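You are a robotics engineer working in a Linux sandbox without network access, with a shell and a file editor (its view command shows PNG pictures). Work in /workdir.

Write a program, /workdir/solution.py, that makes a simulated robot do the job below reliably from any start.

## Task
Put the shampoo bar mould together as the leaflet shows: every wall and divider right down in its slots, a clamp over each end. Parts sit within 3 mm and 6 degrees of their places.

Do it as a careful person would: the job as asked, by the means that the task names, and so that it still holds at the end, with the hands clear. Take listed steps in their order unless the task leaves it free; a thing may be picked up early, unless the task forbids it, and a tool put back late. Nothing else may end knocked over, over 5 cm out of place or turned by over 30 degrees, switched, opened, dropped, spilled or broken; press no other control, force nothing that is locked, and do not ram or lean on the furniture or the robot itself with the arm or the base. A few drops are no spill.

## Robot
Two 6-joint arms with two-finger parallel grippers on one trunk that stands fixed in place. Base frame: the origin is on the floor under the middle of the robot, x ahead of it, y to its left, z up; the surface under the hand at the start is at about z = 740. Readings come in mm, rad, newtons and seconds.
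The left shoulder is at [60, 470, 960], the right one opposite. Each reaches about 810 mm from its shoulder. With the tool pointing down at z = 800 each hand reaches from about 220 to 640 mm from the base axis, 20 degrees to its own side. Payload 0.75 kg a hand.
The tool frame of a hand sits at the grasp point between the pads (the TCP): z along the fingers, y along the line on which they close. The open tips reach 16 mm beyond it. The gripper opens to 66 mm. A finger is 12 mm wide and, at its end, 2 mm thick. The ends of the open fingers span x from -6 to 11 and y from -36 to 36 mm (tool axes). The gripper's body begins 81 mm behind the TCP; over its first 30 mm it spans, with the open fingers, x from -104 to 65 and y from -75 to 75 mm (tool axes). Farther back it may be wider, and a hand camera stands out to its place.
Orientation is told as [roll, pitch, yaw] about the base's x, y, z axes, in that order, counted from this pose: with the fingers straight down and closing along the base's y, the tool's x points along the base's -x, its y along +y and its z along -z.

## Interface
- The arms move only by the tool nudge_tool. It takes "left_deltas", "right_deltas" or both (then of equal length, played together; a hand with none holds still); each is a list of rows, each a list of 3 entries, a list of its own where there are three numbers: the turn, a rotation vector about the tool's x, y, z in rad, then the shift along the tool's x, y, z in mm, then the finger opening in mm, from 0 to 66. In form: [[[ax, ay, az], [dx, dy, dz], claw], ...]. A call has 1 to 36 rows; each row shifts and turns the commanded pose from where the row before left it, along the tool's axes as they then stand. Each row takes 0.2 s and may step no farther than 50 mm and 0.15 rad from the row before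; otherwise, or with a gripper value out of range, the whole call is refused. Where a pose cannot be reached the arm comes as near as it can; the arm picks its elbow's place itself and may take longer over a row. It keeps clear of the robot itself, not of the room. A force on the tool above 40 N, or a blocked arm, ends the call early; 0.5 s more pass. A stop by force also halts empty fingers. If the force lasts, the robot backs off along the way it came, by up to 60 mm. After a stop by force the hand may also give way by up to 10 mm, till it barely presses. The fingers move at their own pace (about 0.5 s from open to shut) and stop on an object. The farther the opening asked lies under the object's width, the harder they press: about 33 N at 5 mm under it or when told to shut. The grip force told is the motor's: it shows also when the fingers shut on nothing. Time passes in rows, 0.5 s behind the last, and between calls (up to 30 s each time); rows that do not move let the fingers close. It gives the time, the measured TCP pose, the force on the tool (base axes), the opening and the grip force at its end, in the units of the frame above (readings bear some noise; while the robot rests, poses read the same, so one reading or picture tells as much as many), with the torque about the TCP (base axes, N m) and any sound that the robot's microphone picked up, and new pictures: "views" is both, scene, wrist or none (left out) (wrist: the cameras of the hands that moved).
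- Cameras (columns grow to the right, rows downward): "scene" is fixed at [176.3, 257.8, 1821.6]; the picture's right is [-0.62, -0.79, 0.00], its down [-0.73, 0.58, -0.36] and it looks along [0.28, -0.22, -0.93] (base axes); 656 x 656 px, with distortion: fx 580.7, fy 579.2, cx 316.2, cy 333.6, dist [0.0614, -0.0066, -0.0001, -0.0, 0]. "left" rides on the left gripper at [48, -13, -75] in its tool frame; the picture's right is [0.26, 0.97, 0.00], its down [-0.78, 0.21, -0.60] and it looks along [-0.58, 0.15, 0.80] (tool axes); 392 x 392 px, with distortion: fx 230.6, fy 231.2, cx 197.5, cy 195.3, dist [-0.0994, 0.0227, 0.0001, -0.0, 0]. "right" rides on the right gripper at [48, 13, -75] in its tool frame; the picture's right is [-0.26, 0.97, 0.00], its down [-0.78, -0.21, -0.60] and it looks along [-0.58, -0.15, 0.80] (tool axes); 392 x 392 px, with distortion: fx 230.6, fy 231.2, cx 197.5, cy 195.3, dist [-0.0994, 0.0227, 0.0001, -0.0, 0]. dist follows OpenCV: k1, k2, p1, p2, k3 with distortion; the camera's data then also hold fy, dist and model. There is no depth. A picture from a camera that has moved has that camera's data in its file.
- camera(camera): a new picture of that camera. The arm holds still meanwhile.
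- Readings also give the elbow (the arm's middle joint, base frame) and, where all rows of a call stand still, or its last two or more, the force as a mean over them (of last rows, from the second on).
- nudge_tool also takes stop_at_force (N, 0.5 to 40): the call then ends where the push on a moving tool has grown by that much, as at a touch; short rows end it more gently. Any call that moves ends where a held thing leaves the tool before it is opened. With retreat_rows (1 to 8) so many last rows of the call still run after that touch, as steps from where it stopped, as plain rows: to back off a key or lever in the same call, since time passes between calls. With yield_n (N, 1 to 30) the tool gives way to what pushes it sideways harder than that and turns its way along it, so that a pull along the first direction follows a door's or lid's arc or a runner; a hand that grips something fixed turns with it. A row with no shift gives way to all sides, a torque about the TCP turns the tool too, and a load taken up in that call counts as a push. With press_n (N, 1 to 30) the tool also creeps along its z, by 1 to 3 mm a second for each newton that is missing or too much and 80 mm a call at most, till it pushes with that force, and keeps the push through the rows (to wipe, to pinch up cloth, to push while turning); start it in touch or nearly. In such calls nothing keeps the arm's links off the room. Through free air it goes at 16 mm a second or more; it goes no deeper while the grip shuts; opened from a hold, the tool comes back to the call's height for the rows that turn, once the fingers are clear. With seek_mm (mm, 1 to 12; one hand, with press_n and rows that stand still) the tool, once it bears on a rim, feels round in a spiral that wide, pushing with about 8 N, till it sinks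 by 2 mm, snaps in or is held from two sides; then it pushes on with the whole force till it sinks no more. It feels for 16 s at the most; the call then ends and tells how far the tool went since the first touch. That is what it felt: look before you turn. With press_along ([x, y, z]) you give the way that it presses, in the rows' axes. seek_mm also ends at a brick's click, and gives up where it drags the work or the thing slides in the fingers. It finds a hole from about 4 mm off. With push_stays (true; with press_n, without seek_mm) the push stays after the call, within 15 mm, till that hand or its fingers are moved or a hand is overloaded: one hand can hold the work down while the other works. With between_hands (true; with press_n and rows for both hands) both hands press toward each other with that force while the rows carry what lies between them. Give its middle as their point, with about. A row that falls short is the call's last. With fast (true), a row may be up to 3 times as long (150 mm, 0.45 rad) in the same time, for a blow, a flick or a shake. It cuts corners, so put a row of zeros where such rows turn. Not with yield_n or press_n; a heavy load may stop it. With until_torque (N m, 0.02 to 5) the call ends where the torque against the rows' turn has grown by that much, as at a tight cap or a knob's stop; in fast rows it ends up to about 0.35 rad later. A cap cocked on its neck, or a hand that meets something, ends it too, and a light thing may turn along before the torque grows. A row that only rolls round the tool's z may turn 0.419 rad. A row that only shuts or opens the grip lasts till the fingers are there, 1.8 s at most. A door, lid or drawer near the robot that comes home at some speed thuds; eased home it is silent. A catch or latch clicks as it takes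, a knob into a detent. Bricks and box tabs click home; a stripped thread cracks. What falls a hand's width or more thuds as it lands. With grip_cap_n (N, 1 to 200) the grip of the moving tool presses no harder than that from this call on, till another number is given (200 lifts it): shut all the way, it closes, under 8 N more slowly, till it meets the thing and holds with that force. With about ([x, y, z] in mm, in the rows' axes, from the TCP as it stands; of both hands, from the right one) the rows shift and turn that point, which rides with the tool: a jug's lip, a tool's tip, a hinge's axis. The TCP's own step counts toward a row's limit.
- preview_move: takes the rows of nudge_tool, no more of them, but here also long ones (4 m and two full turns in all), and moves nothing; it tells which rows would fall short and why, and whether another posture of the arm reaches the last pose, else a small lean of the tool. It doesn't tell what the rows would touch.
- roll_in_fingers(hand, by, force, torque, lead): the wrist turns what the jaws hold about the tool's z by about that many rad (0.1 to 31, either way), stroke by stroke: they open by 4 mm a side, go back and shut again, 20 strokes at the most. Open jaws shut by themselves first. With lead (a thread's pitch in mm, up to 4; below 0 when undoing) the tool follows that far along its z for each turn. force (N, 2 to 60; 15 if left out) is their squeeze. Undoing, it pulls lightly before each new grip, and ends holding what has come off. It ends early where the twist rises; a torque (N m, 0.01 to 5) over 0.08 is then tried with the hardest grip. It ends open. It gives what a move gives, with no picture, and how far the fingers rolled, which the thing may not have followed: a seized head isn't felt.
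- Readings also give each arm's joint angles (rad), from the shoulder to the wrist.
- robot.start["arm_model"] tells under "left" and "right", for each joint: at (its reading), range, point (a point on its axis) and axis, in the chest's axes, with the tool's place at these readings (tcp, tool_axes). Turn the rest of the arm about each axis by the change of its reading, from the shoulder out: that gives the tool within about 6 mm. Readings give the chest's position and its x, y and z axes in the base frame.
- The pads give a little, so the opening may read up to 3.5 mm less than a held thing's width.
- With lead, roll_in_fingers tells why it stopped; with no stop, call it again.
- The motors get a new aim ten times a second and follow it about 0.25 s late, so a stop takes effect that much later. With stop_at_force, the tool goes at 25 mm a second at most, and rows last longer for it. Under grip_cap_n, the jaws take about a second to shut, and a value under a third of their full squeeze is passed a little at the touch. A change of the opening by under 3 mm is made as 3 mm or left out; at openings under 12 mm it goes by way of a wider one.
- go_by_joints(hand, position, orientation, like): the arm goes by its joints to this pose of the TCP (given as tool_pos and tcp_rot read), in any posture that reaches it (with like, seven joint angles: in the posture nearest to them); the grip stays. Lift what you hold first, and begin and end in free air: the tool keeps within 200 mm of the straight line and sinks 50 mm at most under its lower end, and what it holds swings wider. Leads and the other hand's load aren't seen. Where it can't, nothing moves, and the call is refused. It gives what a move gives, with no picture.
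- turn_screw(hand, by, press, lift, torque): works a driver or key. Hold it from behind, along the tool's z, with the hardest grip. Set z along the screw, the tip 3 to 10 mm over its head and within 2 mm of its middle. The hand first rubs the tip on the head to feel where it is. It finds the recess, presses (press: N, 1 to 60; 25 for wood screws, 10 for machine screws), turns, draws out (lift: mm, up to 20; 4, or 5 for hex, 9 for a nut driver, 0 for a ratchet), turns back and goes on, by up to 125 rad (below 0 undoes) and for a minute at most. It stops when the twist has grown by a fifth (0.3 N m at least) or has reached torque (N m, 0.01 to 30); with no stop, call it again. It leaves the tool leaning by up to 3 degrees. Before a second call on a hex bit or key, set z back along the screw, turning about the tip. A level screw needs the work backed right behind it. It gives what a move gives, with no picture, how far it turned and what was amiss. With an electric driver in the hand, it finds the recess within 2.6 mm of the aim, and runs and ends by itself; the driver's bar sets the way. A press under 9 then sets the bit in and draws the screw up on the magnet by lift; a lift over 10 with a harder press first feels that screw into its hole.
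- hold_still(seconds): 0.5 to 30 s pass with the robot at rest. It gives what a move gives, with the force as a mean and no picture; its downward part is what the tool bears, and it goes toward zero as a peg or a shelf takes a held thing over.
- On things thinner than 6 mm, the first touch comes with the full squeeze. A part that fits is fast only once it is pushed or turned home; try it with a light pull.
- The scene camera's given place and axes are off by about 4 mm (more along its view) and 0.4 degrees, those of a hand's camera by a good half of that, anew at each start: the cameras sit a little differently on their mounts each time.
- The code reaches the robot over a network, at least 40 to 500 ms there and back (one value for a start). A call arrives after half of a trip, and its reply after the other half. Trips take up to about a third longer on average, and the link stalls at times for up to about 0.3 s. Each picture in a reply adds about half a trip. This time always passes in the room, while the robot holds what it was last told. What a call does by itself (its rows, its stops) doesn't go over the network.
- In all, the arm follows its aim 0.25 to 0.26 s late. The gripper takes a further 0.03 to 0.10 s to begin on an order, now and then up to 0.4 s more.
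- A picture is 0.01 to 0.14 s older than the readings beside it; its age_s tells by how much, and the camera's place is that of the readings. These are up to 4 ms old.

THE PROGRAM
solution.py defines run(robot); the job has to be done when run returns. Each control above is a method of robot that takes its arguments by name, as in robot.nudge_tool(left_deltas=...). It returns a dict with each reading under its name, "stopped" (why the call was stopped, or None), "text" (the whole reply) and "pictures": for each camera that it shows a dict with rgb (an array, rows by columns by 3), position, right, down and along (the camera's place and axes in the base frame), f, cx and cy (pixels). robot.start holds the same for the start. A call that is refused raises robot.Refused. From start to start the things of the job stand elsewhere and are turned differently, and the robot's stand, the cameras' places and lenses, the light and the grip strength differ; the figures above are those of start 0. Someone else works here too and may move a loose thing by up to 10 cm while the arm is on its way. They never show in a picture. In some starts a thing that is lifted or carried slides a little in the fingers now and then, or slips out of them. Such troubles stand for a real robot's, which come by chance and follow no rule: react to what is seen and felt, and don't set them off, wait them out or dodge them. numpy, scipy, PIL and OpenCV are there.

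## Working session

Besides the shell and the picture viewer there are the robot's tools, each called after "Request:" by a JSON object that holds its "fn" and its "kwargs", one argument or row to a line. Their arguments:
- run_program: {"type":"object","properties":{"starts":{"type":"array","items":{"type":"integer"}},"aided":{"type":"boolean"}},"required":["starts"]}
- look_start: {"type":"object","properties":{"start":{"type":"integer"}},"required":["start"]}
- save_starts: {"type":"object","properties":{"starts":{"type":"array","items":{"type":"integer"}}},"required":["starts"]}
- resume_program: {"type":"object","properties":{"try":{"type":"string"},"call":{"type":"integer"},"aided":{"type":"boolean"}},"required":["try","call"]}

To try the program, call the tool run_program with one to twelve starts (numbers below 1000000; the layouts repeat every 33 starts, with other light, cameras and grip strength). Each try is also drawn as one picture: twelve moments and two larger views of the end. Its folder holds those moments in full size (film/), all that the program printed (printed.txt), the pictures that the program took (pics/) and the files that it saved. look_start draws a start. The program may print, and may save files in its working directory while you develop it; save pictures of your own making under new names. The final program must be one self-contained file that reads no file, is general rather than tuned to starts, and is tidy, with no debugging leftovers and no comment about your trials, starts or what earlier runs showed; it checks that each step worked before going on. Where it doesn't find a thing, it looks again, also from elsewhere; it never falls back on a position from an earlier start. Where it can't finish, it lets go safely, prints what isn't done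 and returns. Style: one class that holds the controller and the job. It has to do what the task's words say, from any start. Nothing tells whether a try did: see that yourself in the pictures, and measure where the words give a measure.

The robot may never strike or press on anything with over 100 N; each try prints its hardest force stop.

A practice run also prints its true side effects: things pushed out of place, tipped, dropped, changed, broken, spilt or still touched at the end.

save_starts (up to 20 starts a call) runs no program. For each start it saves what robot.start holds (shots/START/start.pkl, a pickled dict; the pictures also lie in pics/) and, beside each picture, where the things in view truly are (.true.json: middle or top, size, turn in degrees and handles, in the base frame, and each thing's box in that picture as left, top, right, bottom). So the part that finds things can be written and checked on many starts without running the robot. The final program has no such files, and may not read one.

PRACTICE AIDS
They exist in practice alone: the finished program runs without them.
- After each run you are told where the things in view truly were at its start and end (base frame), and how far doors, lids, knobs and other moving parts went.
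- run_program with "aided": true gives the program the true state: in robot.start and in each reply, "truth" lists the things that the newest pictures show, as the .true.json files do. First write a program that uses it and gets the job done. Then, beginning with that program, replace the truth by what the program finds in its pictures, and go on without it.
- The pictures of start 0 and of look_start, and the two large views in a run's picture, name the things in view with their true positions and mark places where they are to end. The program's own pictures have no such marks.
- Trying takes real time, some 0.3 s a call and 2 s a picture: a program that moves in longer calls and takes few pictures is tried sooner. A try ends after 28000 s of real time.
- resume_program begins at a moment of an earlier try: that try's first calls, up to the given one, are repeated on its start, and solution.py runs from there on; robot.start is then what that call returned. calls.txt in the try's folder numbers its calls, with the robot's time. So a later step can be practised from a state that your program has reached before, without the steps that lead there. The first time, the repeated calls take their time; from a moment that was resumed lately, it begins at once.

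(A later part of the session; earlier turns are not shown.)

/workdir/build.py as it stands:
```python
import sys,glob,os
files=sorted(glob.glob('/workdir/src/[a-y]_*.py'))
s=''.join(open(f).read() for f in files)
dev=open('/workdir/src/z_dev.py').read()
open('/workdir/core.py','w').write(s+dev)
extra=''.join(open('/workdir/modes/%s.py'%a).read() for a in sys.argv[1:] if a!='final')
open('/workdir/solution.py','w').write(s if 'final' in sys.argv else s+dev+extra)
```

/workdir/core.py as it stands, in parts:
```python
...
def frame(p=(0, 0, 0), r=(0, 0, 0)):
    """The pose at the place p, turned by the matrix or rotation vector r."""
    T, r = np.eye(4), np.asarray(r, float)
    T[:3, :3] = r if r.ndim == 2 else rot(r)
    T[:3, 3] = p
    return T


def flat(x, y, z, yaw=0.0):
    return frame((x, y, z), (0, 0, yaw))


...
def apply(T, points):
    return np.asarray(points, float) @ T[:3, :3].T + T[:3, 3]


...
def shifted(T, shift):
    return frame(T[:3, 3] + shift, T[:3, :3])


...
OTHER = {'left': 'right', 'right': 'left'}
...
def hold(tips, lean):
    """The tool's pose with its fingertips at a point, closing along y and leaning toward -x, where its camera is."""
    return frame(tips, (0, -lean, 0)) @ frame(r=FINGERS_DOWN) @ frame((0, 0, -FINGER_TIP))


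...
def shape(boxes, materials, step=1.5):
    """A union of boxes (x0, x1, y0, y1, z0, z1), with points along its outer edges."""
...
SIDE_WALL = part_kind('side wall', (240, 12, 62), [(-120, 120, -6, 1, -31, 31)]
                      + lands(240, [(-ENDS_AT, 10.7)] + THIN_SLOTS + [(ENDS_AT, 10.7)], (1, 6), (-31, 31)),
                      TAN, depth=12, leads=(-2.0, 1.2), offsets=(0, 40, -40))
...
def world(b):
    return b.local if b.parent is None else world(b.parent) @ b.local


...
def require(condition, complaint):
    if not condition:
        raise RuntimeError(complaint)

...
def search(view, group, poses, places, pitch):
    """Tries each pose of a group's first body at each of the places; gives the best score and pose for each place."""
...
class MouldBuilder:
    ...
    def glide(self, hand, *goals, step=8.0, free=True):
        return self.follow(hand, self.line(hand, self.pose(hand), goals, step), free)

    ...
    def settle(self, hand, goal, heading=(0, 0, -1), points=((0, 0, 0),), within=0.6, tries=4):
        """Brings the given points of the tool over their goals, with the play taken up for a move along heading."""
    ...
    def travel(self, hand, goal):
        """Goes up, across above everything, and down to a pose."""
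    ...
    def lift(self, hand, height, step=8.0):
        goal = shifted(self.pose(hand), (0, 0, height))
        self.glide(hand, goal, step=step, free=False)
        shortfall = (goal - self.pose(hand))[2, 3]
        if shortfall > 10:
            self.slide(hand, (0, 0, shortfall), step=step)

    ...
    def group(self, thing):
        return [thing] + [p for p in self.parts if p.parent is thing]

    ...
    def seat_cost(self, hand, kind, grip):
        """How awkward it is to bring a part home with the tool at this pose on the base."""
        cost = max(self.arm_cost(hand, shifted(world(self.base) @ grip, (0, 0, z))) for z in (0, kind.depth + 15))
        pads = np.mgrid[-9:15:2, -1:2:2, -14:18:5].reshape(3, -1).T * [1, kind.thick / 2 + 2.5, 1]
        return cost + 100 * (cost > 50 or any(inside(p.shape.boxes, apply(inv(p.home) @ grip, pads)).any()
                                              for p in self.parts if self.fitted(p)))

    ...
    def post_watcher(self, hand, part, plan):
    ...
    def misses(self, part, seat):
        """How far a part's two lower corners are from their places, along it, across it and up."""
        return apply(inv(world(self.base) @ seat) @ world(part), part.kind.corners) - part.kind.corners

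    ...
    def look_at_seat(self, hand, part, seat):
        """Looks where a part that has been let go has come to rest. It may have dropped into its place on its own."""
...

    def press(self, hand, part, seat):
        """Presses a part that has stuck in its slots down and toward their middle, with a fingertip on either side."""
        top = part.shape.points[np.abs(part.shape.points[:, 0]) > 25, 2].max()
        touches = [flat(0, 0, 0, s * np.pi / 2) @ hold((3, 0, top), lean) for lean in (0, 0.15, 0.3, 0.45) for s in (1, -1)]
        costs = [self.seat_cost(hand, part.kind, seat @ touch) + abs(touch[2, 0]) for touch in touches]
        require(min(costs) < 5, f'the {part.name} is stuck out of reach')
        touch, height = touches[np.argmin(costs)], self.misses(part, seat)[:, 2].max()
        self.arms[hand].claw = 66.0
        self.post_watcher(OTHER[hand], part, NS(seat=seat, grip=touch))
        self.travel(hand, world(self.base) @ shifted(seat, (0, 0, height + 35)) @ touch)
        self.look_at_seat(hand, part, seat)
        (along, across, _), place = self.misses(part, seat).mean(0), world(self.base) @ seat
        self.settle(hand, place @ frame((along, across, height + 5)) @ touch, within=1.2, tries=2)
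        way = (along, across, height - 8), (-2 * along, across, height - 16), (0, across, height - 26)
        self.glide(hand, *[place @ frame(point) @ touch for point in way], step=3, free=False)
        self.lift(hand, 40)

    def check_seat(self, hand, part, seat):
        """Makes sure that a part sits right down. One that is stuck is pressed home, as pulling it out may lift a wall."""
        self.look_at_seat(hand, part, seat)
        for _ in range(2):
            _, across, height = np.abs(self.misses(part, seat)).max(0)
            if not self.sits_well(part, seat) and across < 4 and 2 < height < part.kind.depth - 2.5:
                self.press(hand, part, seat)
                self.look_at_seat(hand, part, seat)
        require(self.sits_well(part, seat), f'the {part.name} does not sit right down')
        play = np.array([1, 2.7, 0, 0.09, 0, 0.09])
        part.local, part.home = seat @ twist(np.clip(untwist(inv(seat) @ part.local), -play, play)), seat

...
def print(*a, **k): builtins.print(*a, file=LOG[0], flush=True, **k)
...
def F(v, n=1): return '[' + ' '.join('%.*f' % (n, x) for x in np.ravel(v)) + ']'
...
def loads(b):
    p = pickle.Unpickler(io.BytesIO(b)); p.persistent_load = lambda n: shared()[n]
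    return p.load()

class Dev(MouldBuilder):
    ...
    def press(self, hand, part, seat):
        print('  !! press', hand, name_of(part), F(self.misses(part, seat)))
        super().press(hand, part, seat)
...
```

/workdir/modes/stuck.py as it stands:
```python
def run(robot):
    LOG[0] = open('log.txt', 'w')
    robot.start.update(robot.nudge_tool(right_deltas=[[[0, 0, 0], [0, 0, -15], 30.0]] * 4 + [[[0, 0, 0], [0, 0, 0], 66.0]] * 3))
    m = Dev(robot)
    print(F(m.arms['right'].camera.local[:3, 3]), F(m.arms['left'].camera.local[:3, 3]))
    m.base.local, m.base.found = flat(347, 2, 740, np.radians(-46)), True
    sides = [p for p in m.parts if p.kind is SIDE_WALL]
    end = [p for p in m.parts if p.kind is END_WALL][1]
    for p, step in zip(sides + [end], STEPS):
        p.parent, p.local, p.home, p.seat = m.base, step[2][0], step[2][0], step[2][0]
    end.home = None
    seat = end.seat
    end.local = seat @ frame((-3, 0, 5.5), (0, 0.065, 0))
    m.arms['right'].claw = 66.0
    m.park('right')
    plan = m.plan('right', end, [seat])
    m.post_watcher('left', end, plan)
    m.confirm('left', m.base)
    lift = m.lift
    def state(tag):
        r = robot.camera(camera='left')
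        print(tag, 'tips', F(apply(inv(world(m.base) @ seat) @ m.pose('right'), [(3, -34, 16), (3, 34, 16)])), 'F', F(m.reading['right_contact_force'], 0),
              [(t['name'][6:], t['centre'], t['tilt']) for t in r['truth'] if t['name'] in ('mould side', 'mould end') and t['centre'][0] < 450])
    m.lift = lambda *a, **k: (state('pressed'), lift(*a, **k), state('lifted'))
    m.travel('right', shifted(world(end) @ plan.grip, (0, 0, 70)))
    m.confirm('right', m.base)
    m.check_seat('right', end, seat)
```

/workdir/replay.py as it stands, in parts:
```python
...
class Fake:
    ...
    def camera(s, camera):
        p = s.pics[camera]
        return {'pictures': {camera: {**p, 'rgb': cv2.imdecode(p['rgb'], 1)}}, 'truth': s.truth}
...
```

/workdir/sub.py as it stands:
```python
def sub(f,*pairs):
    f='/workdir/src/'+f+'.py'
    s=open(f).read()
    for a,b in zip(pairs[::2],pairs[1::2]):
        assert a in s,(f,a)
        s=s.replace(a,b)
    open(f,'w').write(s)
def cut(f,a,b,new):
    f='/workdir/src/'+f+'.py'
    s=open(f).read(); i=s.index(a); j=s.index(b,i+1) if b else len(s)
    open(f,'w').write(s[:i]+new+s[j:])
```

Request:
{"fn": "resume_program", "kwargs": {
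  "try": "036_start209",
  "call": 166,
  "aided": true
}}

```text
start 209: the program crashed; ended at 268 s after 9 calls; force stops 0; side effects: none; picture: runs/041_start209/film.png
truly, at the start (base frame, mm): mould base middle [486.0, -11.0, 752.0], turned 159.0 degrees; mould side middle [517.0, 305.0, 780.0], turned -90.0 degrees; mould end middle [651.0, -282.0, 774.0], turned -92.0 degrees; mould clamp middle [427.0, -380.0, 773.0], turned -168.0 degrees; mould side middle [582.0, 305.0, 780.0], turned -90.0 degrees; mould end middle [646.0, -426.0, 774.0], turned -92.0 degrees; mould clamp middle [388.0, 376.0, 767.0], turned 32.0 degrees; long divider middle [652.0, 305.0, 774.0], turned -90.0 degrees; short divider middle [516.0, -278.0, 780.0], turned -92.0 degrees; short divider middle [511.0, -422.0, 780.0], turned -92.0 degrees; short divider middle [581.0, -280.0, 780.0], turned -92.0 degrees; short divider middle [576.0, -424.0, 780.0], turned -92.0 degrees; parts board middle [549.0, -351.0, 759.0], turned -92.0 degrees
truly, at the end (base frame, mm): mould base middle [347.0, 2.0, 752.0], turned 134.0 degrees; mould side middle [389.0, 43.0, 783.0], turned 134.0 degrees; mould end middle [650.0, -283.0, 774.0], turned -92.0 degrees; mould clamp middle [425.0, -379.0, 773.0], turned -167.0 degrees; mould side middle [306.0, -38.0, 783.0], turned -46.0 degrees; mould end middle [420.0, -73.0, 795.0], turned 45.0 degrees; mould clamp middle [387.0, 376.0, 767.0], turned 33.0 degrees; long divider middle [650.0, 305.0, 774.0], turned -90.0 degrees; short divider middle [515.0, -277.0, 780.0], turned -92.0 degrees; short divider middle [504.0, -421.0, 780.0], turned -92.0 degrees; short divider middle [579.0, -280.0, 780.0], turned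 -92.0 degrees; short divider middle [569.0, -424.0, 780.0], turned -92.0 degrees; parts board middle [546.0, -351.0, 759.0], turned -92.0 degrees; parts board middle [550.0, 305.0, 759.0], turned -90.0 degrees; leaflet middle [809.0, -47.0, 873.0], turned -88.0 degrees
Traceback (most recent call last):
  File "solution.py", line 1866, in run
    m.confirm('right', m.base)
    ~~~~~~~~~^^^^^^^^^^^^^^^^^
  File "solution.py", line 984, in confirm
    if not self.look([hand], thing):
           ~~~~~~~~~^^^^^^^^^^^^^^^
  File "solution.py", line 1760, in look
    state = self.snapshot(hands, things)
  File "solution.py", line 1753, in snapshot
    return dumps(({n: v for n, v in self.__dict__.items() if n not in ('robot', 'taken', 'reading', 'truths')}, *args))
  File "solution.py", line 1716, in dumps
    p.dump(x); return f.getvalue()
    ~~~~~~^^^
AttributeError: Can't get local object 'run.<locals>.<lambda>'
```

```bash
cd /workdir && sed 's/ #.*//' runs/041_start209/log.txt | cut -c1-220 | head -30
```

```text
[48.4 14.3 -76.0] [49.7 -10.0 -76.4]
    L1 base 0.88 abs [0.1 1.4] yaw -46 true 134
```

```bash
cd /workdir && sed -i 's/    m.lift = lambda \*a, \*\*k: /    Dev.lift = lambda self, *a, **k: /' modes/stuck.py && python build.py stuck
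```

```text
(no output)
```

Request:
{"fn": "resume_program", "kwargs": {
  "try": "036_start209",
  "call": 166,
  "aided": true
}}

```text
start 209: the program crashed; ended at 306 s after 49 calls; force stops 0; side effects: none; picture: runs/042_start209/film.png
truly, at the start (base frame, mm): mould base middle [486.0, -11.0, 752.0], turned 159.0 degrees; mould side middle [517.0, 305.0, 780.0], turned -90.0 degrees; mould end middle [651.0, -282.0, 774.0], turned -92.0 degrees; mould clamp middle [427.0, -380.0, 773.0], turned -168.0 degrees; mould side middle [582.0, 305.0, 780.0], turned -90.0 degrees; mould end middle [646.0, -426.0, 774.0], turned -92.0 degrees; mould clamp middle [388.0, 376.0, 767.0], turned 32.0 degrees; long divider middle [652.0, 305.0, 774.0], turned -90.0 degrees; short divider middle [516.0, -278.0, 780.0], turned -92.0 degrees; short divider middle [511.0, -422.0, 780.0], turned -92.0 degrees; short divider middle [581.0, -280.0, 780.0], turned -92.0 degrees; short divider middle [576.0, -424.0, 780.0], turned -92.0 degrees; parts board middle [549.0, -351.0, 759.0], turned -92.0 degrees
truly, at the end (base frame, mm): mould base middle [347.0, 2.0, 752.0], turned 134.0 degrees; mould side middle [389.0, 43.0, 783.0], turned 134.0 degrees; mould end middle [650.0, -283.0, 774.0], turned -92.0 degrees; mould clamp middle [425.0, -379.0, 773.0], turned -167.0 degrees; mould side middle [305.0, -38.0, 783.0], turned -46.0 degrees; mould end middle [419.0, -73.0, 792.0], turned 45.0 degrees; mould clamp middle [387.0, 376.0, 767.0], turned 33.0 degrees; long divider middle [650.0, 305.0, 774.0], turned -90.0 degrees; short divider middle [515.0, -277.0, 780.0], turned -92.0 degrees; short divider middle [504.0, -421.0,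 780.0], turned -92.0 degrees; short divider middle [579.0, -280.0, 780.0], turned -92.0 degrees; short divider middle [569.0, -424.0, 780.0], turned -92.0 degrees; parts board middle [546.0, -351.0, 759.0], turned -92.0 degrees; leaflet middle [809.0, -47.0, 873.0], turned -88.0 degrees; parts board middle [550.0, 305.0, 759.0], turned -90.0 degrees
Traceback (most recent call last):
  File "solution.py", line 1867, in run
    m.check_seat('right', end, seat)
    ~~~~~~~~~~~~^^^^^^^^^^^^^^^^^^^^
  File "solution.py", line 1591, in check_seat
    require(self.sits_well(part, seat), f'the {part.name} does not sit right down')
    ~~~~~~~^^^^^^^^^^^^^^^^^^^^^^^^^^^^^^^^^^^^^^^^^^^^^^^^^^^^^^^^^^^^^^^^^^^^^^^^
  File "solution.py", line 369, in require
    raise RuntimeError(complaint)
RuntimeError: the end wall does not sit right down
```

```bash
cd /workdir && sed 's/ #.*//' runs/042_start209/log.txt | cut -c1-220 | head -30
```

```text
[48.4 14.3 -75.9] [49.7 -10.0 -76.4]
    L1 base 0.88 abs [0.1 1.4] yaw -46 true 134
    L2 base 0.96 abs [0.1 1.3] yaw -46 true 134
    L3 end 0.92 rel [-2.5 -0.3 -0.6]
  !! sits not [-3.5 0.2 10.0 -3.9 0.3 1.3]
    L4 end 0.92 rel [-1.7 -0.4 -0.6]
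  !! sits not [-2.5 0.1 9.6 -2.8 0.3 1.6]
  !! press right end [-3.5 0.2 10.0 -3.9 0.3 1.3]
    L5 base 0.90 abs [0.1 0.4] yaw -46 true 134
    L6 end 0.90 rel [-2.4 -0.2 -0.4]
  !! sits not [-3.4 0.2 10.2 -3.8 0.5 1.6]
    L7 end 0.89 rel [-2.0 -0.2 -0.4]
  !! sits not [-2.9 0.2 9.8 -3.2 0.6 1.8]
pressed tips [43.4 1.1 33.1 -24.5 1.2 30.2] F [8 8 16] [('side', [389.0, 43.0, 783.0], 4), ('side', [305.0, -38.0, 783.0], 5), ('end', [419.0, -73.0, 793.0], 4)]
lifted tips [42.4 2.4 66.1 -25.5 2.3 64.2] F [-0 0 -6] [('side', [389.0, 43.0, 783.0], 4), ('side', [305.0, -38.0, 783.0], 5), ('end', [419.0, -73.0, 793.0], 4)]
    L8 end 0.89 rel [-1.7 -0.9 -0.3]
  !! sits not [-3.2 -0.1 7.5 -3.4 0.8 0.2]
    L9 end 0.90 rel [-1.4 -0.9 -0.5]
  !! sits not [-2.9 0.0 7.1 -3.1 0.7 0.2]
  !! press right end [-2.9 0.0 7.1 -3.1 0.7 0.2]
    L10 end 0.89 rel [-1.7 -0.9 -0.5]
  !! sits not [-3.2 -0.1 7.4 -3.5 0.9 0.0]
    L11 end 0.90 rel [-1.4 -0.9 -0.5]
  !! sits not [-2.9 0.1 7.1 -3.1 0.7 0.2]
pressed tips [42.8 0.8 32.7 -25.1 1.0 29.2] F [9 10 14] [('side', [389.0, 43.0, 783.0], 4), ('side', [305.0, -38.0, 783.0], 5), ('end', [419.0, -73.0, 792.0], 4)]
lifted tips [42.1 0.8 71.8 -25.8 1.0 68.3] F [-0 0 -5] [('side', [389.0, 43.0, 783.0], 4), ('side', [305.0, -38.0, 783.0], 5), ('end', [419.0, -73.0, 792.0], 4)]
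    L12 end 0.89 rel [-1.7 -0.7 -0.2]
  !! sits not [-3.2 -0.3 6.5 -3.4 1.0 -0.5]
    L13 end 0.90 rel [-1.4 -0.7 -0.2]
  !! sits not [-2.8 -0.1 6.1 -3.0 0.8 -0.2]
```

```bash
cd /workdir && cat > p24.py <<'EOF'
from sub import *
cut('g_job', "    def press(self", "    def check_seat(", '''    def press(self, hand, part, seat):
        """Presses down a part that has stuck in its slots, with two fingertips, and rubs it toward its higher end to right it."""
        top = part.shape.points[np.abs(part.shape.points[:, 0]) > 25, 2].max()
        touches = [flat(0, 0, 0, s * np.pi / 2) @ hold((3, 0, top), lean) for lean in (0, 0.15, 0.3, 0.45) for s in (1, -1)]
        costs = [self.seat_cost(hand, part.kind, seat @ touch) + abs(touch[2, 0]) for touch in touches]
        require(min(costs) < 5, f'the {part.name} is stuck out of reach')
        touch, self.arms[hand].claw = touches[np.argmin(costs)], 66.0
        self.post_watcher(OTHER[hand], part, NS(seat=seat, grip=touch))
        self.travel(hand, world(self.base) @ shifted(seat, (0, 0, 35 + self.misses(part, seat)[:, 2].max())) @ touch)
        self.look_at_seat(hand, part, seat)
        _, across, heights = self.misses(part, seat).T
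        over = world(self.base) @ seat @ frame((0, across.mean(), heights.max())) @ touch
        rub = world(part)[:3, 0] * np.clip(heights[1] - heights[0], -10, 10) * part.kind.height / part.kind.length
        self.settle(hand, shifted(over, (0, 0, 5)), within=1.2, tries=2)
        self.glide(hand, *[shifted(over, n * rub - (0, 0, z)) for n, z in ((0, 8), (2.5, 16), (1, 26))], step=3, free=False)
        self.lift(hand, 40)

''')
EOF
python p24.py; sed -i "s/    m.check_seat('right', end, seat)/    try: m.check_seat('right', end, seat)\n    except RuntimeError as e: print(e)/" modes/stuck.py; python build.py stuck
```

```text
(no output)
```

Request:
{"fn": "resume_program", "kwargs": {
  "try": "036_start209",
  "call": 166,
  "aided": true
}}

```text
start 209: the program ran to its end; ended at 306 s after 49 calls; force stops 0; side effects: none; picture: runs/043_start209/film.png
truly, at the start (base frame, mm): mould base middle [486.0, -11.0, 752.0], turned 159.0 degrees; mould side middle [517.0, 305.0, 780.0], turned -90.0 degrees; mould end middle [651.0, -282.0, 774.0], turned -92.0 degrees; mould clamp middle [427.0, -380.0, 773.0], turned -168.0 degrees; mould side middle [582.0, 305.0, 780.0], turned -90.0 degrees; mould end middle [646.0, -426.0, 774.0], turned -92.0 degrees; mould clamp middle [388.0, 376.0, 767.0], turned 32.0 degrees; long divider middle [652.0, 305.0, 774.0], turned -90.0 degrees; short divider middle [516.0, -278.0, 780.0], turned -92.0 degrees; short divider middle [511.0, -422.0, 780.0], turned -92.0 degrees; short divider middle [581.0, -280.0, 780.0], turned -92.0 degrees; short divider middle [576.0, -424.0, 780.0], turned -92.0 degrees; parts board middle [549.0, -351.0, 759.0], turned -92.0 degrees
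truly, at the end (base frame, mm): mould base middle [347.0, 2.0, 752.0], turned 134.0 degrees; mould side middle [389.0, 43.0, 783.0], turned 134.0 degrees; mould end middle [650.0, -283.0, 774.0], turned -92.0 degrees; mould clamp middle [425.0, -379.0, 773.0], turned -167.0 degrees; mould side middle [305.0, -39.0, 783.0], turned -46.0 degrees; mould end middle [419.0, -74.0, 791.0], turned 45.0 degrees; mould clamp middle [387.0, 376.0, 767.0], turned 33.0 degrees; long divider middle [650.0, 305.0, 774.0], turned -90.0 degrees; short divider middle [515.0, -277.0, 780.0], turned -92.0 degrees; short divider middle [504.0, -421.0, 780.0], turned -92.0 degrees; short divider middle [579.0, -280.0, 780.0], turned -92.0 degrees; short divider middle [569.0, -424.0, 780.0], turned -92.0 degrees; parts board middle [546.0, -351.0, 759.0], turned -92.0 degrees; leaflet middle [809.0, -47.0, 873.0], turned -88.0 degrees; parts board middle [550.0, 305.0, 759.0], turned -90.0 degrees
```

```bash
cd /workdir && sed 's/ #.*//' runs/043_start209/log.txt | cut -c1-220 | grep -v "  L" | head -30
```

```text
[48.6 14.2 -75.9] [49.7 -10.0 -76.4]
  !! sits not [-3.9 0.4 10.3 -4.3 0.4 1.0]
  !! sits not [-2.3 0.4 10.0 -2.6 0.5 1.5]
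  !! press right end [-2.3 0.4 10.0 -2.6 0.5 1.5]
  !! sits not [-3.3 0.2 10.3 -3.7 0.6 1.6]
  !! sits not [-2.9 0.2 10.1 -3.3 0.6 1.7]
pressed tips [37.7 0.8 31.4 -30.2 0.6 29.0] F [-11 -13 20] [('side', [389.0, 43.0, 783.0], 4), ('side', [305.0, -38.0, 783.0], 5), ('end', [419.0, -74.0, 792.0], 3)]
lifted tips [36.5 1.3 64.1 -31.5 1.1 62.5] F [1 1 -5] [('side', [389.0, 43.0, 783.0], 4), ('side', [305.0, -38.0, 783.0], 5), ('end', [419.0, -74.0, 792.0], 3)]
  !! sits not [-3.2 -0.1 6.1 -3.3 0.9 0.0]
  !! sits not [-2.8 -0.0 5.6 -2.9 0.7 0.1]
  !! press right end [-2.8 -0.0 5.6 -2.9 0.7 0.1]
  !! sits not [-3.3 -0.2 6.1 -3.4 0.9 -0.1]
  !! sits not [-2.6 0.0 5.5 -2.8 0.7 0.5]
pressed tips [38.5 0.4 30.9 -29.4 0.6 28.4] F [-12 -13 23] [('side', [389.0, 43.0, 783.0], 5), ('side', [305.0, -38.0, 783.0], 5), ('end', [419.0, -74.0, 791.0], 3)]
lifted tips [37.2 -0.1 62.5 -30.8 0.2 60.8] F [0 1 -6] [('side', [389.0, 43.0, 783.0], 5), ('side', [305.0, -39.0, 783.0], 5), ('end', [419.0, -74.0, 791.0], 3)]
  !! sits not [-2.8 -0.3 4.3 -2.9 1.1 -0.2]
  !! sits not [-2.4 -0.2 4.2 -2.5 0.8 0.1]
the end wall does not sit right down
```

```bash
cd /workdir && cat > solution.py <<'EOF'
def run(robot):
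    print({k: v for k, v in robot.start.items() if k in ('right_contact_force', 'right_tool_pos', 'right_ft_torque')})
    robot.camera(camera='right')
    r = robot.camera(camera='left')
    print([(t['name'][6:], t['centre'], t['yaw'], t['tilt'], t['foot_top_z']) for t in r['truth'] if t['name'] in ('mould side', 'mould end', 'mould base') and t['centre'][0] < 450])
EOF
```

```text
(no output)
```

Request:
{"fn": "resume_program", "kwargs": {
  "try": "036_start209",
  "call": 149,
  "aided": true
}}

```text
start 209: the program ran to its end; ended at 238 s after 2 calls; force stops 0; side effects: md end1 is still touched; picture: runs/044_start209/film.png
truly, at the start (base frame, mm): mould base middle [486.0, -11.0, 752.0], turned 159.0 degrees; mould side middle [517.0, 305.0, 780.0], turned -90.0 degrees; mould end middle [651.0, -282.0, 774.0], turned -92.0 degrees; mould clamp middle [427.0, -380.0, 773.0], turned -168.0 degrees; mould side middle [582.0, 305.0, 780.0], turned -90.0 degrees; mould end middle [646.0, -426.0, 774.0], turned -92.0 degrees; mould clamp middle [388.0, 376.0, 767.0], turned 32.0 degrees; long divider middle [652.0, 305.0, 774.0], turned -90.0 degrees; short divider middle [516.0, -278.0, 780.0], turned -92.0 degrees; short divider middle [511.0, -422.0, 780.0], turned -92.0 degrees; short divider middle [581.0, -280.0, 780.0], turned -92.0 degrees; short divider middle [576.0, -424.0, 780.0], turned -92.0 degrees; parts board middle [549.0, -351.0, 759.0], turned -92.0 degrees
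truly, at the end (base frame, mm): mould base middle [347.0, 3.0, 752.0], turned 134.0 degrees; mould side middle [388.0, 43.0, 783.0], turned 134.0 degrees; mould end middle [650.0, -283.0, 774.0], turned -92.0 degrees; mould clamp middle [425.0, -379.0, 773.0], turned -167.0 degrees; mould side middle [306.0, -37.0, 783.0], turned -46.0 degrees; mould end middle [419.0, -73.0, 818.0], turned 45.0 degrees; mould clamp middle [387.0, 376.0, 767.0], turned 33.0 degrees; long divider middle [650.0, 305.0, 774.0], turned -90.0 degrees; short divider middle [515.0, -277.0, 780.0], turned -92.0 degrees; short divider middle [504.0, -421.0, 780.0], turned -92.0 degrees; short divider middle [579.0, -280.0, 780.0], turned -92.0 degrees; short divider middle [569.0, -424.0, 780.0], turned -92.0 degrees; parts board middle [546.0, -351.0, 759.0], turned -92.0 degrees; leaflet middle [809.0, -47.0, 873.0], turned -88.0 degrees; parts board middle [550.0, 305.0, 759.0], turned -90.0 degrees
{'right_tool_pos': [431.6, -70.2, 832.4], 'right_contact_force': [-11.9, -11.0, 0.5], 'right_ft_torque': [0.05, -0.19, 0.05]}
[('base', [347.0, 3.0, 752.0], 134.0, 0, [740.0, 764.0]), ('side', [388.0, 43.0, 783.0], 134.0, 4, [752.0, 815.0]), ('side', [306.0, -37.0, 783.0], -46.0, 1, [752.0, 814.0]), ('end', [419.0, -73.0, 818.0], 45.0, 0, [793.0, 843.0])]
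```

Request:
{"fn": "resume_program", "kwargs": {
  "try": "036_start209",
  "call": 152,
  "aided": true
}}

```text
start 209: the program ran to its end; ended at 242 s after 2 calls; force stops 0; side effects: md end1 is still touched; picture: runs/045_start209/film.png
truly, at the start (base frame, mm): mould base middle [486.0, -11.0, 752.0], turned 159.0 degrees; mould side middle [517.0, 305.0, 780.0], turned -90.0 degrees; mould end middle [651.0, -282.0, 774.0], turned -92.0 degrees; mould clamp middle [427.0, -380.0, 773.0], turned -168.0 degrees; mould side middle [582.0, 305.0, 780.0], turned -90.0 degrees; mould end middle [646.0, -426.0, 774.0], turned -92.0 degrees; mould clamp middle [388.0, 376.0, 767.0], turned 32.0 degrees; long divider middle [652.0, 305.0, 774.0], turned -90.0 degrees; short divider middle [516.0, -278.0, 780.0], turned -92.0 degrees; short divider middle [511.0, -422.0, 780.0], turned -92.0 degrees; short divider middle [581.0, -280.0, 780.0], turned -92.0 degrees; short divider middle [576.0, -424.0, 780.0], turned -92.0 degrees; parts board middle [549.0, -351.0, 759.0], turned -92.0 degrees
truly, at the end (base frame, mm): mould base middle [347.0, 3.0, 752.0], turned 134.0 degrees; mould side middle [389.0, 43.0, 783.0], turned 134.0 degrees; mould end middle [650.0, -283.0, 774.0], turned -92.0 degrees; mould clamp middle [425.0, -379.0, 773.0], turned -167.0 degrees; mould side middle [305.0, -38.0, 783.0], turned -46.0 degrees; mould end middle [419.0, -73.0, 798.0], turned 45.0 degrees; mould clamp middle [387.0, 376.0, 767.0], turned 33.0 degrees; long divider middle [650.0, 305.0, 774.0], turned -90.0 degrees; short divider middle [515.0, -277.0, 780.0], turned -92.0 degrees; short divider middle [504.0, -421.0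, 780.0], turned -92.0 degrees; short divider middle [579.0, -280.0, 780.0], turned -92.0 degrees; short divider middle [569.0, -424.0, 780.0], turned -92.0 degrees; parts board middle [546.0, -351.0, 759.0], turned -92.0 degrees; leaflet middle [809.0, -47.0, 873.0], turned -88.0 degrees; parts board middle [550.0, 305.0, 759.0], turned -90.0 degrees
{'right_tool_pos': [432.0, -69.9, 810.7], 'right_contact_force': [-14.4, -13.8, 12.4], 'right_ft_torque': [-0.23, 0.2, 0.09]}
[('base', [347.0, 3.0, 752.0], 134.0, 0, [740.0, 764.0]), ('side', [389.0, 43.0, 783.0], 134.0, 5, [752.0, 815.0]), ('side', [305.0, -38.0, 783.0], -46.0, 5, [752.0, 815.0]), ('end', [419.0, -73.0, 798.0], 45.0, 3, [770.0, 825.0])]
```

```bash
cd /workdir && python - <<'EOF'
import cv2,glob,numpy as np
def g(f,box,s,gam=0.7):
    i=cv2.imread(f)[box[1]:box[3],box[0]:box[2]][::-1,::-1]
    i=cv2.resize(i,None,fx=s,fy=s,interpolation=cv2.INTER_CUBIC)
    i=np.clip(255*(i/255.)**gam,0,255).astype(np.uint8); cv2.putText(i,f.split('/')[1][:3]+' '+f.split('/')[-1][:-4],(4,14),0,0.5,(0,0,255),1); return i
p='runs/036_start209/pics/'
a=sorted(glob.glob('runs/044_start209/pics/*.png'))[-2:]; b=sorted(glob.glob('runs/045_start209/pics/*.png'))[-2:]
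L=[p+'165_left.png',p+'174_left.png',[f for f in a if 'left' in f][0],[f for f in b if 'left' in f][0]]
R=[p+'166_right.png',p+'175_right.png',[f for f in a if 'right' in f][0],[f for f in b if 'right' in f][0]]
cv2.imwrite('v/m.png',np.vstack([np.hstack([g(f,(140,40,280,160),2.5,0.6) for f in L]),np.hstack([g(f,(130,90,270,290),2.5,1.2) for f in R])]))
EOF
```

```text
(no output)
```

View /workdir/v/m.png

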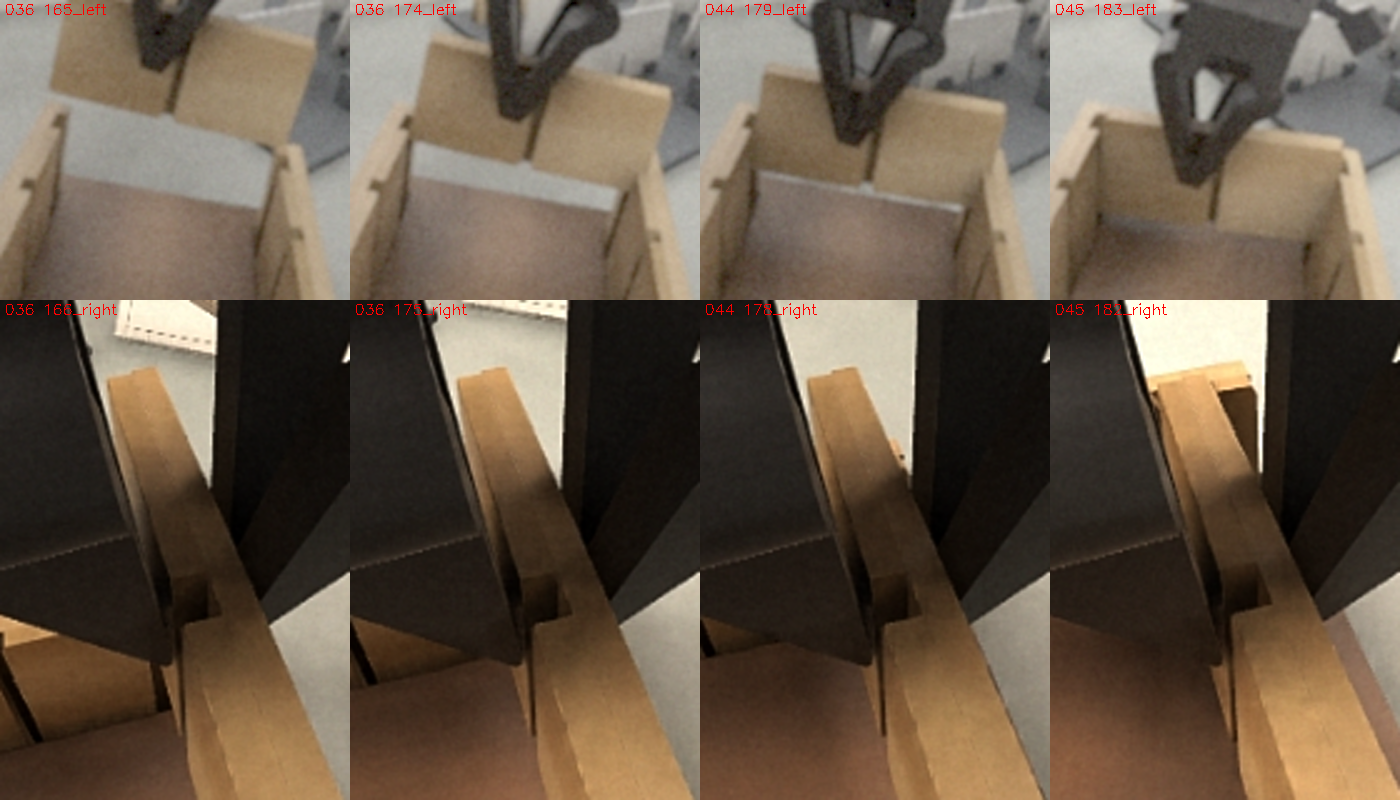

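```bash
cd /workdir && cat > t37.py <<'EOF'
import glob,re,pickle,os
from core import *
import builtins; print=builtins.print
rows=[]
def load(d,n):
    state,reading,pics,truth=pickle.load(open('%s/look_%03d.pkl'%(d,n),'rb'))
    return loads(state)[0],reading,truth
for f in sorted(glob.glob('runs/0[23]*_start*/log.txt')):
    run=int(f[5:8]); d=f[:-8]
    if run<24 or run>37: continue
    L=open(f).read().split('\n'); n=0
    for i,l in enumerate(L):
        m=re.match(r'    [LCK](\d+)',l)
        if m: n=int(m.group(1))
        m=re.search(r'  in(\d+) (end|short) +near \[(.*?)\] far \[(.*?)\] F \[(.*?)\]',l)
        if m and os.path.exists('%s/look_%03d.pkl'%(d,n+1)):
            m2=re.search(r'down (\d+)s +near \[(.*?)\] far \[(.*?)\]',L[i+1]+L[i+2])
            try: _,rd,truth=load(d,n); st,_,_=load(d,n+1)
            except Exception as e: continue
            b=[t for t in truth if t['name']=='mould base']; s={tuple(t['centre']):t for t in truth if t['name']=='mould side'}
            if not b or len(s)!=2 or not m2: continue
            yaw=np.radians(b[0]['yaw']); ax=np.array([-np.sin(yaw),np.cos(yaw),0]); ax*=np.sign(ax[0])
            s=sorted(s.values(),key=lambda t:np.dot(t['centre'],ax))
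            ys=[np.dot(np.array(t['centre'])-b[0]['centre'],ax) for t in s]
            est=sorted(apply(p.local,(0,0,31))[1] for p in st['parts'] if p.kind is SIDE_WALL and p.parent is st['base'])
            if len(est)!=2: continue
            rows.append((d[5:],n,m.group(2),int(m.group(1)),s[0]['tilt'],s[1]['tilt'],ys[0]+56,ys[1]-56,est[0]+56,est[1]-56,int(m2.group(1)),max(float(m2.group(2).split()[2]),float(m2.group(3).split()[2])),m.group(3),m.group(4)))
pickle.dump(rows,open('spread.pkl','wb'))
for k in ('end','short'):
    R=[r for r in rows if r[2]==k]; print(k,len(R),'max tilt hist',np.bincount([max(r[4],r[5]) for r in R]),'est spread pct',np.percentile([r[9]-r[8] for r in R],[5,50,90,97]).round(1))
for r in rows:
    if r[2]=='end' and (max(r[4],r[5])>=3 or r[10]>13) or r[2]=='short' and max(r[4],r[5])>=3 and r[9]-r[8]>3: print(*r[:6],F(r[6:8]),F(r[8:10]),*r[10:12],'[%s] [%s]'%r[12:])
EOF
python t37.py | head -50
```

```text
end 122 max tilt hist [29 50 25 15  2  0  0  0  0  0  0  0  0  0  0  0  0  0  0  0  0  0  0  0  0  0  0  0  0  0  0  0  0  0  0  0  0  0  0  0  0  0  0  0  0  0  0  0  0  0  0  0  0  0  0  0  0  0  0  0  0  0  0  0  0  0
  0  0  0  0  0  0  0  0  0  0  0  0  0  0  0  0  0  0  0  0  0  0  0  0  1] est spread pct [-0.2  1.3  2.8  3.3]
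short 255 max tilt hist [ 9 71 97 59 15  0  0  0  0  0  0  0  0  0  0  0  0  0  0  0  0  0  0  0  0  0  0  0  0  0  0  0  0  0  0  0  0  0  0  0  0  0  0  0  0  0  0  0  0  0  0  0  0  0  0  0  0  0  0  0  0  0  0  0  0  0
  0  0  0  0  0  0  0  0  0  0  0  0  0  0  0  0  0  0  0  0  0  0  0  0  4] est spread pct [0.6 2.1 3.5 3.9]
024_start120 41 end 1 3 0 [-0.9 0.9] [-3.5 0.2] 14 0.7 [4.0 -0.4 40.9] [4.0 -0.0 43.0]
024_start120 86 short 1 3 0 [-0.9 0.9] [-3.3 -0.0] 9 -0.3 [3.0 0.0 36.8] [3.2 -0.2 43.1]
024_start126 91 short 1 3 0 [-1.4 -0.0] [-3.6 0.2] 8 0.9 [3.0 0.0 36.0] [3.3 -0.4 42.6]
024_start127 47 end 2 0 0 [-0.4 -0.5] [-0.9 -0.4] 16 1.2 [1.7 -0.0 44.1] [1.7 -0.2 44.2]
024_start128 75 short 1 3 0 [-1.4 -0.0] [-3.6 0.2] 7 -0.1 [3.0 0.3 36.5] [3.2 -0.4 42.9]
024_start129 53 end 1 1 0 [0.0 -0.0] [-1.3 -0.0] 17 0.3 [1.5 -1.0 35.5] [1.8 -0.5 42.2]
024_start130 65 short 1 4 0 [-1.2 -0.2] [-3.5 0.0] 7 0.5 [3.3 -0.4 37.9] [3.5 -0.7 44.5]
024_start131 43 end 1 3 0 [-1.4 -0.0] [-3.2 -0.1] 6 0.5 [3.2 0.1 36.9] [3.4 0.1 44.3]
024_start131 63 short 1 3 0 [-1.4 -0.0] [-3.6 -0.4] 6 1.1 [3.5 0.6 38.7] [3.7 -0.3 45.8]
024_start131 75 short 1 3 0 [-1.4 0.6] [-3.4 -0.1] 6 1.1 [3.1 0.4 38.2] [3.4 -0.6 44.9]
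027_start104 47 end 2 0 0 [0.1 0.3] [0.6 0.6] 15 4.9 [0.3 0.4 47.4] [0.3 -0.2 47.2]
027_start104 67 short 1 3 0 [-0.8 0.8] [-3.4 -0.0] 6 0.5 [3.0 0.2 35.7] [3.2 0.3 42.1]
027_start104 73 short 1 3 0 [-0.8 0.8] [-3.6 0.3] 6 0.0 [3.0 0.4 37.0] [3.2 -0.5 43.3]
027_start104 80 short 1 4 0 [-0.8 0.8] [-4.1 0.3] 11 1.2 [3.0 -0.6 33.9] [3.3 -1.2 41.9]
027_start110 66 short 1 3 0 [-2.1 -0.0] [-3.8 -0.2] 8 -0.4 [3.8 0.2 38.6] [4.0 -1.4 45.3]
027_start110 78 short 1 4 0 [-2.1 -0.0] [-3.8 0.1] 8 -1.0 [3.4 -0.2 35.4] [3.6 -1.0 42.5]
027_start125 39 end 1 3 0 [-1.4 -0.0] [-3.3 -0.0] 7 -0.4 [3.3 -0.1 34.0] [3.5 0.7 40.8]
027_start125 64 short 1 3 0 [-1.4 -0.0] [-3.3 -0.1] 7 0.2 [3.2 0.1 38.2] [3.4 0.3 44.8]
027_start125 78 short 1 3 0 [-0.7 -0.0] [-3.6 -0.2] 8 0.9 [3.3 -0.3 37.4] [3.5 0.2 44.0]
029_start100 37 end 1 3 0 [-0.6 -0.0] [-1.9 -0.2] 6 0.4 [2.1 0.2 36.4] [2.4 -0.4 43.3]
029_start100 43 end 1 3 0 [-1.4 -0.0] [-2.9 -0.6] 7 0.6 [3.2 -0.3 38.7] [3.4 0.6 45.7]
029_start100 57 short 1 3 1 [-1.4 0.6] [-3.6 0.5] 6 0.3 [3.6 0.6 36.4] [3.8 -0.2 43.7]
029_start104 36 end 1 3 0 [-0.8 -0.1] [-2.3 0.4] 8 1.0 [2.7 -0.5 35.9] [2.9 -0.7 43.3]
029_start104 42 end 1 1 0 [-0.4 -0.1] [-0.2 0.4] 14 5.6 [0.3 -0.9 38.8] [0.5 -0.5 45.3]
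029_start104 61 short 1 3 0 [-1.2 0.8] [-3.6 -0.0] 6 0.7 [3.6 0.5 36.5] [3.8 0.3 41.9]
029_start117 57 short 1 3 0 [-2.0 -0.1] [-3.4 -0.0] 8 0.3 [3.4 0.8 37.5] [3.6 0.5 43.9]
029_start118 81 short 1 3 0 [-1.0 0.2] [-3.8 -0.4] 8 1.0 [3.6 -0.1 37.9] [3.8 0.8 45.1]
029_start125 80 short 1 3 0 [-1.4 -0.0] [-2.7 0.4] 7 0.2 [2.0 0.5 36.7] [2.3 0.9 44.2]
032_start132 76 short 1 3 0 [-2.0 -0.1] [-3.4 -0.1] 6 0.1 [3.2 0.4 37.7] [3.4 -0.6 43.8]
032_start133 39 end 1 3 0 [-1.6 -0.6] [-2.4 0.5] 8 -0.1 [2.4 -0.2 37.4] [2.7 -0.4 44.3]
032_start134 81 short 1 3 0 [-1.4 0.4] [-3.6 0.1] 9 0.1 [3.3 -0.3 36.0] [3.5 0.2 42.6]
032_start134 87 short 1 4 0 [-1.4 0.4] [-3.7 0.2] 8 0.7 [3.1 -0.4 34.2] [3.3 -0.2 40.9]
032_start135 62 short 1 3 0 [-1.3 -0.5] [-2.5 0.5] 7 0.5 [2.6 -0.3 38.9] [2.8 -0.1 45.8]
032_start136 74 short 1 3 0 [-1.4 0.0] [-3.2 -0.0] 7 0.1 [3.2 -0.3 37.2] [3.4 0.4 43.8]
032_start139 83 short 1 3 0 [-1.5 0.1] [-3.5 -0.0] 6 1.3 [3.1 -0.1 35.4] [3.3 -0.4 41.3]
032_start140 54 end 2 0 0 [0.2 0.4] [0.5 1.1] 15 1.0 [-0.1 1.0 45.8] [-0.1 1.1 46.6]
032_start140 81 short 1 4 0 [-1.2 -0.2] [-3.7 -0.3] 10 -0.0 [3.5 -0.1 37.5] [3.7 -0.7 43.6]
032_start140 87 short 1 4 1 [-1.2 0.4] [-3.8 0.5] 10 -0.4 [3.8 0.5 37.9] [4.0 1.4 44.1]
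032_start140 93 short 1 3 0 [-1.2 0.4] [-3.1 0.3] 10 1.9 [3.1 0.5 39.9] [3.3 -0.5 47.0]
032_start141 38 end 1 3 0 [-1.3 -0.1] [-3.9 -0.0] 7 1.8 [3.5 1.4 33.4] [3.7 1.8 39.3]
032_start142 77 short 1 3 0 [-1.4 0.6] [-3.7 0.1] 6 0.6 [3.6 0.2 36.0] [3.7 0.5 41.8]
032_start142 84 short 1 3 0 [-1.4 0.6] [-3.2 0.3] 7 0.6 [3.1 0.5 37.3] [3.3 0.4 44.2]
032_start145 80 short 1 3 0 [-1.3 -0.1] [-3.4 0.2] 9 1.1 [3.1 0.6 38.8] [3.3 1.1 45.8]
033_start137 42 end 1 2 0 [-0.9 0.4] [-1.4 0.6] 15 3.0 [1.3 -0.2 34.8] [1.6 -0.6 43.3]
033_start142 53 end 1 2 0 [-0.6 -0.0] [-1.9 0.3] 17 3.0 [2.4 -0.0 39.0] [2.6 0.4 45.9]
033_start142 78 short 1 4 0 [-1.4 -0.0] [-3.7 -0.1] 8 0.4 [3.9 -0.2 37.7] [4.1 -0.9 44.2]
```

```bash
cd /workdir && cat > t38.py <<'EOF'
import glob,re,pickle,os,collections
from core import *
import builtins; print=builtins.print
def load(d,n):
    state,reading,pics,truth=pickle.load(open('%s/look_%03d.pkl'%(d,n),'rb'))
    return loads(state)[0],reading,truth
def spread(st):
    est=sorted(apply(p.local,(0,0,31))[1] for p in st['parts'] if p.kind is SIDE_WALL and p.parent is st['base'])
    return est[1]-est[0]-112 if len(est)==2 else np.nan
A=collections.defaultdict(list); S=collections.defaultdict(list); N=collections.Counter(); T=collections.defaultdict(list)
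for f in sorted(glob.glob('runs/0[23]*_start*/log.txt')):
    run=int(f[5:8]); d=f[:-8]
    if run<27 or run>37: continue
    L=open(f).read().split('\n'); n=0; kind=None
    for i,l in enumerate(L):
        m=re.match(r'    [LCK](\d+)',l)
        if m: n=int(m.group(1))
        m=re.search(r'(in|IN)(\d+) (\w+) +near \[(.*?)\] far \[(.*?)\] F \[(.*?)\]',l)
        if m:
            kind=m.group(3); N[kind,m.group(1)+m.group(2)]+=1
            if m.group(2)=='1': A[kind].append([float(x) for x in (m.group(4)+' '+m.group(5)).split()])
            elif kind!='clamp': print(d[5:],l.split('#')[0].strip()[:90])
        if l.startswith('  sits [') and kind in('end','short','long') and os.path.exists('%s/look_%03d.pkl'%(d,n+1)):
            st,_,_=load(d,n+1); S[kind].append(spread(st)); _,_,truth=load(d,n)
            T[kind].append(max([t['tilt'] for t in truth if t['name']=='mould side' and t['centre'][0]<470]+[0]))
print(N)
for k,v in A.items():
    v=np.array(v); print(k,len(v),'along pct',np.percentile(v[:,0],[2,10,50,90,98]).round(1),'across sd',v[:,[1,4]].std(0).round(2),'far z',np.percentile(v[:,5],[2,50,98]).round(1))
for k,v in S.items(): print(k,'spread after release',np.nanpercentile(v,[2,50,90,98,100]).round(1),'true tilt',np.bincount(np.minimum(T[k],6)))
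EOF
python t38.py | tail -42
```

```text
034_start166 in2 short near [4.2 0.1 45.1] far [4.2 0.3 45.0] F [-4 -10 1]
034_start174 in2 side near [0.4 -0.7 5.8] far [0.5 -0.6 7.2] F [0 -0 2]
034_start175 in2 long near [0.8 1.5 44.3] far [0.8 0.5 45.0] F [2 -2 1]
034_start175 in2 short near [2.3 -0.2 44.7] far [2.3 0.1 44.9] F [5 10 -2]
034_start183 in2 side near [0.4 0.0 5.9] far [0.4 -1.6 6.4] F [2 -10 -8]
034_start183 in2 end  near [1.5 0.2 45.9] far [1.5 -0.3 45.8] F [-5 -6 2]
034_start183 in3 long near [1.1 0.7 45.1] far [1.1 0.7 46.7] F [2 -1 4]
034_start183 in2 short near [2.8 -0.2 43.7] far [2.8 -0.6 44.2] F [5 11 -2]
035_start156 in2 short near [2.8 0.3 44.2] far [2.8 -0.3 44.0] F [-4 -7 -0]
035_start156 in2 short near [2.8 -0.3 42.3] far [2.8 -0.8 42.0] F [-1 -3 2]
035_start157 in2 side near [0.4 -1.1 4.7] far [0.4 -0.4 6.4] F [9 -10 -4]
035_start158 in2 side near [0.5 -0.8 6.8] far [0.5 -0.5 6.4] F [-1 2 2]
035_start158 in2 side near [0.3 -0.1 7.0] far [0.3 -0.8 8.1] F [2 -1 2]
035_start158 in2 long near [1.1 -0.1 44.5] far [1.1 -0.1 44.8] F [-6 8 1]
035_start158 in2 short near [4.1 0.1 43.5] far [4.1 -0.8 43.5] F [-6 -8 -1]
035_start159 in2 long near [1.0 -0.2 44.9] far [1.0 1.1 45.5] F [9 -11 -3]
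035_start162 in2 long near [1.1 -0.0 44.1] far [1.1 1.5 44.5] F [3 -4 1]
035_start163 in3 side near [0.4 -1.4 5.4] far [0.5 0.7 6.6] F [-2 4 -0]
035_start163 in2 side near [0.6 0.4 7.9] far [0.6 0.1 9.4] F [-1 5 1]
035_start164 in2 side near [0.7 1.3 8.0] far [0.7 0.2 9.3] F [-5 5 1]
035_start164 in2 side near [1.2 0.5 8.0] far [1.2 -0.8 8.4] F [-2 3 2]
035_start164 in2 side near [0.9 0.4 6.3] far [0.9 -0.4 6.5] F [4 -7 2]
035_start164 !! NOT IN2 end near [1.1 1.6 50.0] far [1.1 2.0 50.3] F [-5 -6 3]
035_start164 in2 short near [-0.0 -0.8 45.2] far [-0.0 -0.8 45.1] F [7 9 -5]
035_start164 in2 short near [3.0 0.3 43.2] far [3.0 0.8 43.0] F [1 2 4]
035_start165 in2 side near [0.5 -0.5 5.6] far [0.5 -0.4 6.8] F [4 -4 2]
035_start165 in2 side near [0.5 0.7 6.4] far [0.5 0.1 6.6] F [6 -11 -6]
035_start165 in2 end  near [1.1 0.9 44.1] far [1.2 0.1 43.5] F [12 16 -3]
035_start183 in2 side near [0.3 -1.3 6.0] far [0.3 -1.2 8.2] F [10 -11 -7]
035_start183 in3 long near [0.9 0.1 43.7] far [0.9 1.5 47.4] F [3 -4 3]
035_start183 in2 short near [2.6 -0.3 43.6] far [2.6 -0.6 43.1] F [2 4 -5]
037_start209 in2 end  near [3.1 0.0 43.9] far [3.1 -0.2 43.8] F [3 4 3]
037_start209 in3 end  near [3.4 -0.6 43.4] far [3.4 0.4 42.7] F [5 15 -3]
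Counter({('short', 'in1'): 187, ('clamp', 'in1'): 94, ('end', 'in1'): 82, ('side', 'in1'): 68, ('side', 'in2'): 38, ('long', 'in1'): 31, ('short', 'in2'): 24, ('end', 'in2'): 21, ('long', 'in2'): 18, ('clamp', 'in2'): 7, ('short', 'IN1'): 5, ('long', 'in3'): 4, ('long', 'IN1'): 3, ('end', 'in3'): 3, ('end', 'IN2'): 3, ('long', 'IN3'): 2, ('side', 'in3'): 2, ('end', 'IN1'): 1, ('long', 'IN2'): 1, ('short', 'in3'): 1, ('clamp', 'IN1'): 1, ('side', 'IN1'): 1})
side 69 along pct [-0.5 -0.   0.2  0.5  0.6] across sd [0.9 0.7] far z [5.7 8.2 9.5]
end 83 along pct [-0.3  0.3  1.5  2.8  3.4] across sd [0.5 0.6] far z [39.6 44.8 47.2]
short 192 along pct [0.2 1.1 2.2 3.3 3.6] across sd [0.5 0.7] far z [41.1 45.  48.8]
clamp 95 along pct [-3.1 -1.6 -0.6  0.3  0.9] across sd [0.9 1.1] far z [19.3 21.9 24.4]
long 34 along pct [-2.5  0.2  0.6  0.8  0.8] across sd [0.7 0.9] far z [42.8 46.2 49.8]
end spread after release [-0.4  0.3  0.7  0.9  1.1] true tilt [105   0   0   0   0   0   1]
long spread after release [-0.3  0.3  0.5  0.7  0.8] true tilt [52  0  0  0  0  0  1]
short spread after release [-0.5  0.4  0.8  1.2  3.2] true tilt [202   3   0   3   0   0   4]
```

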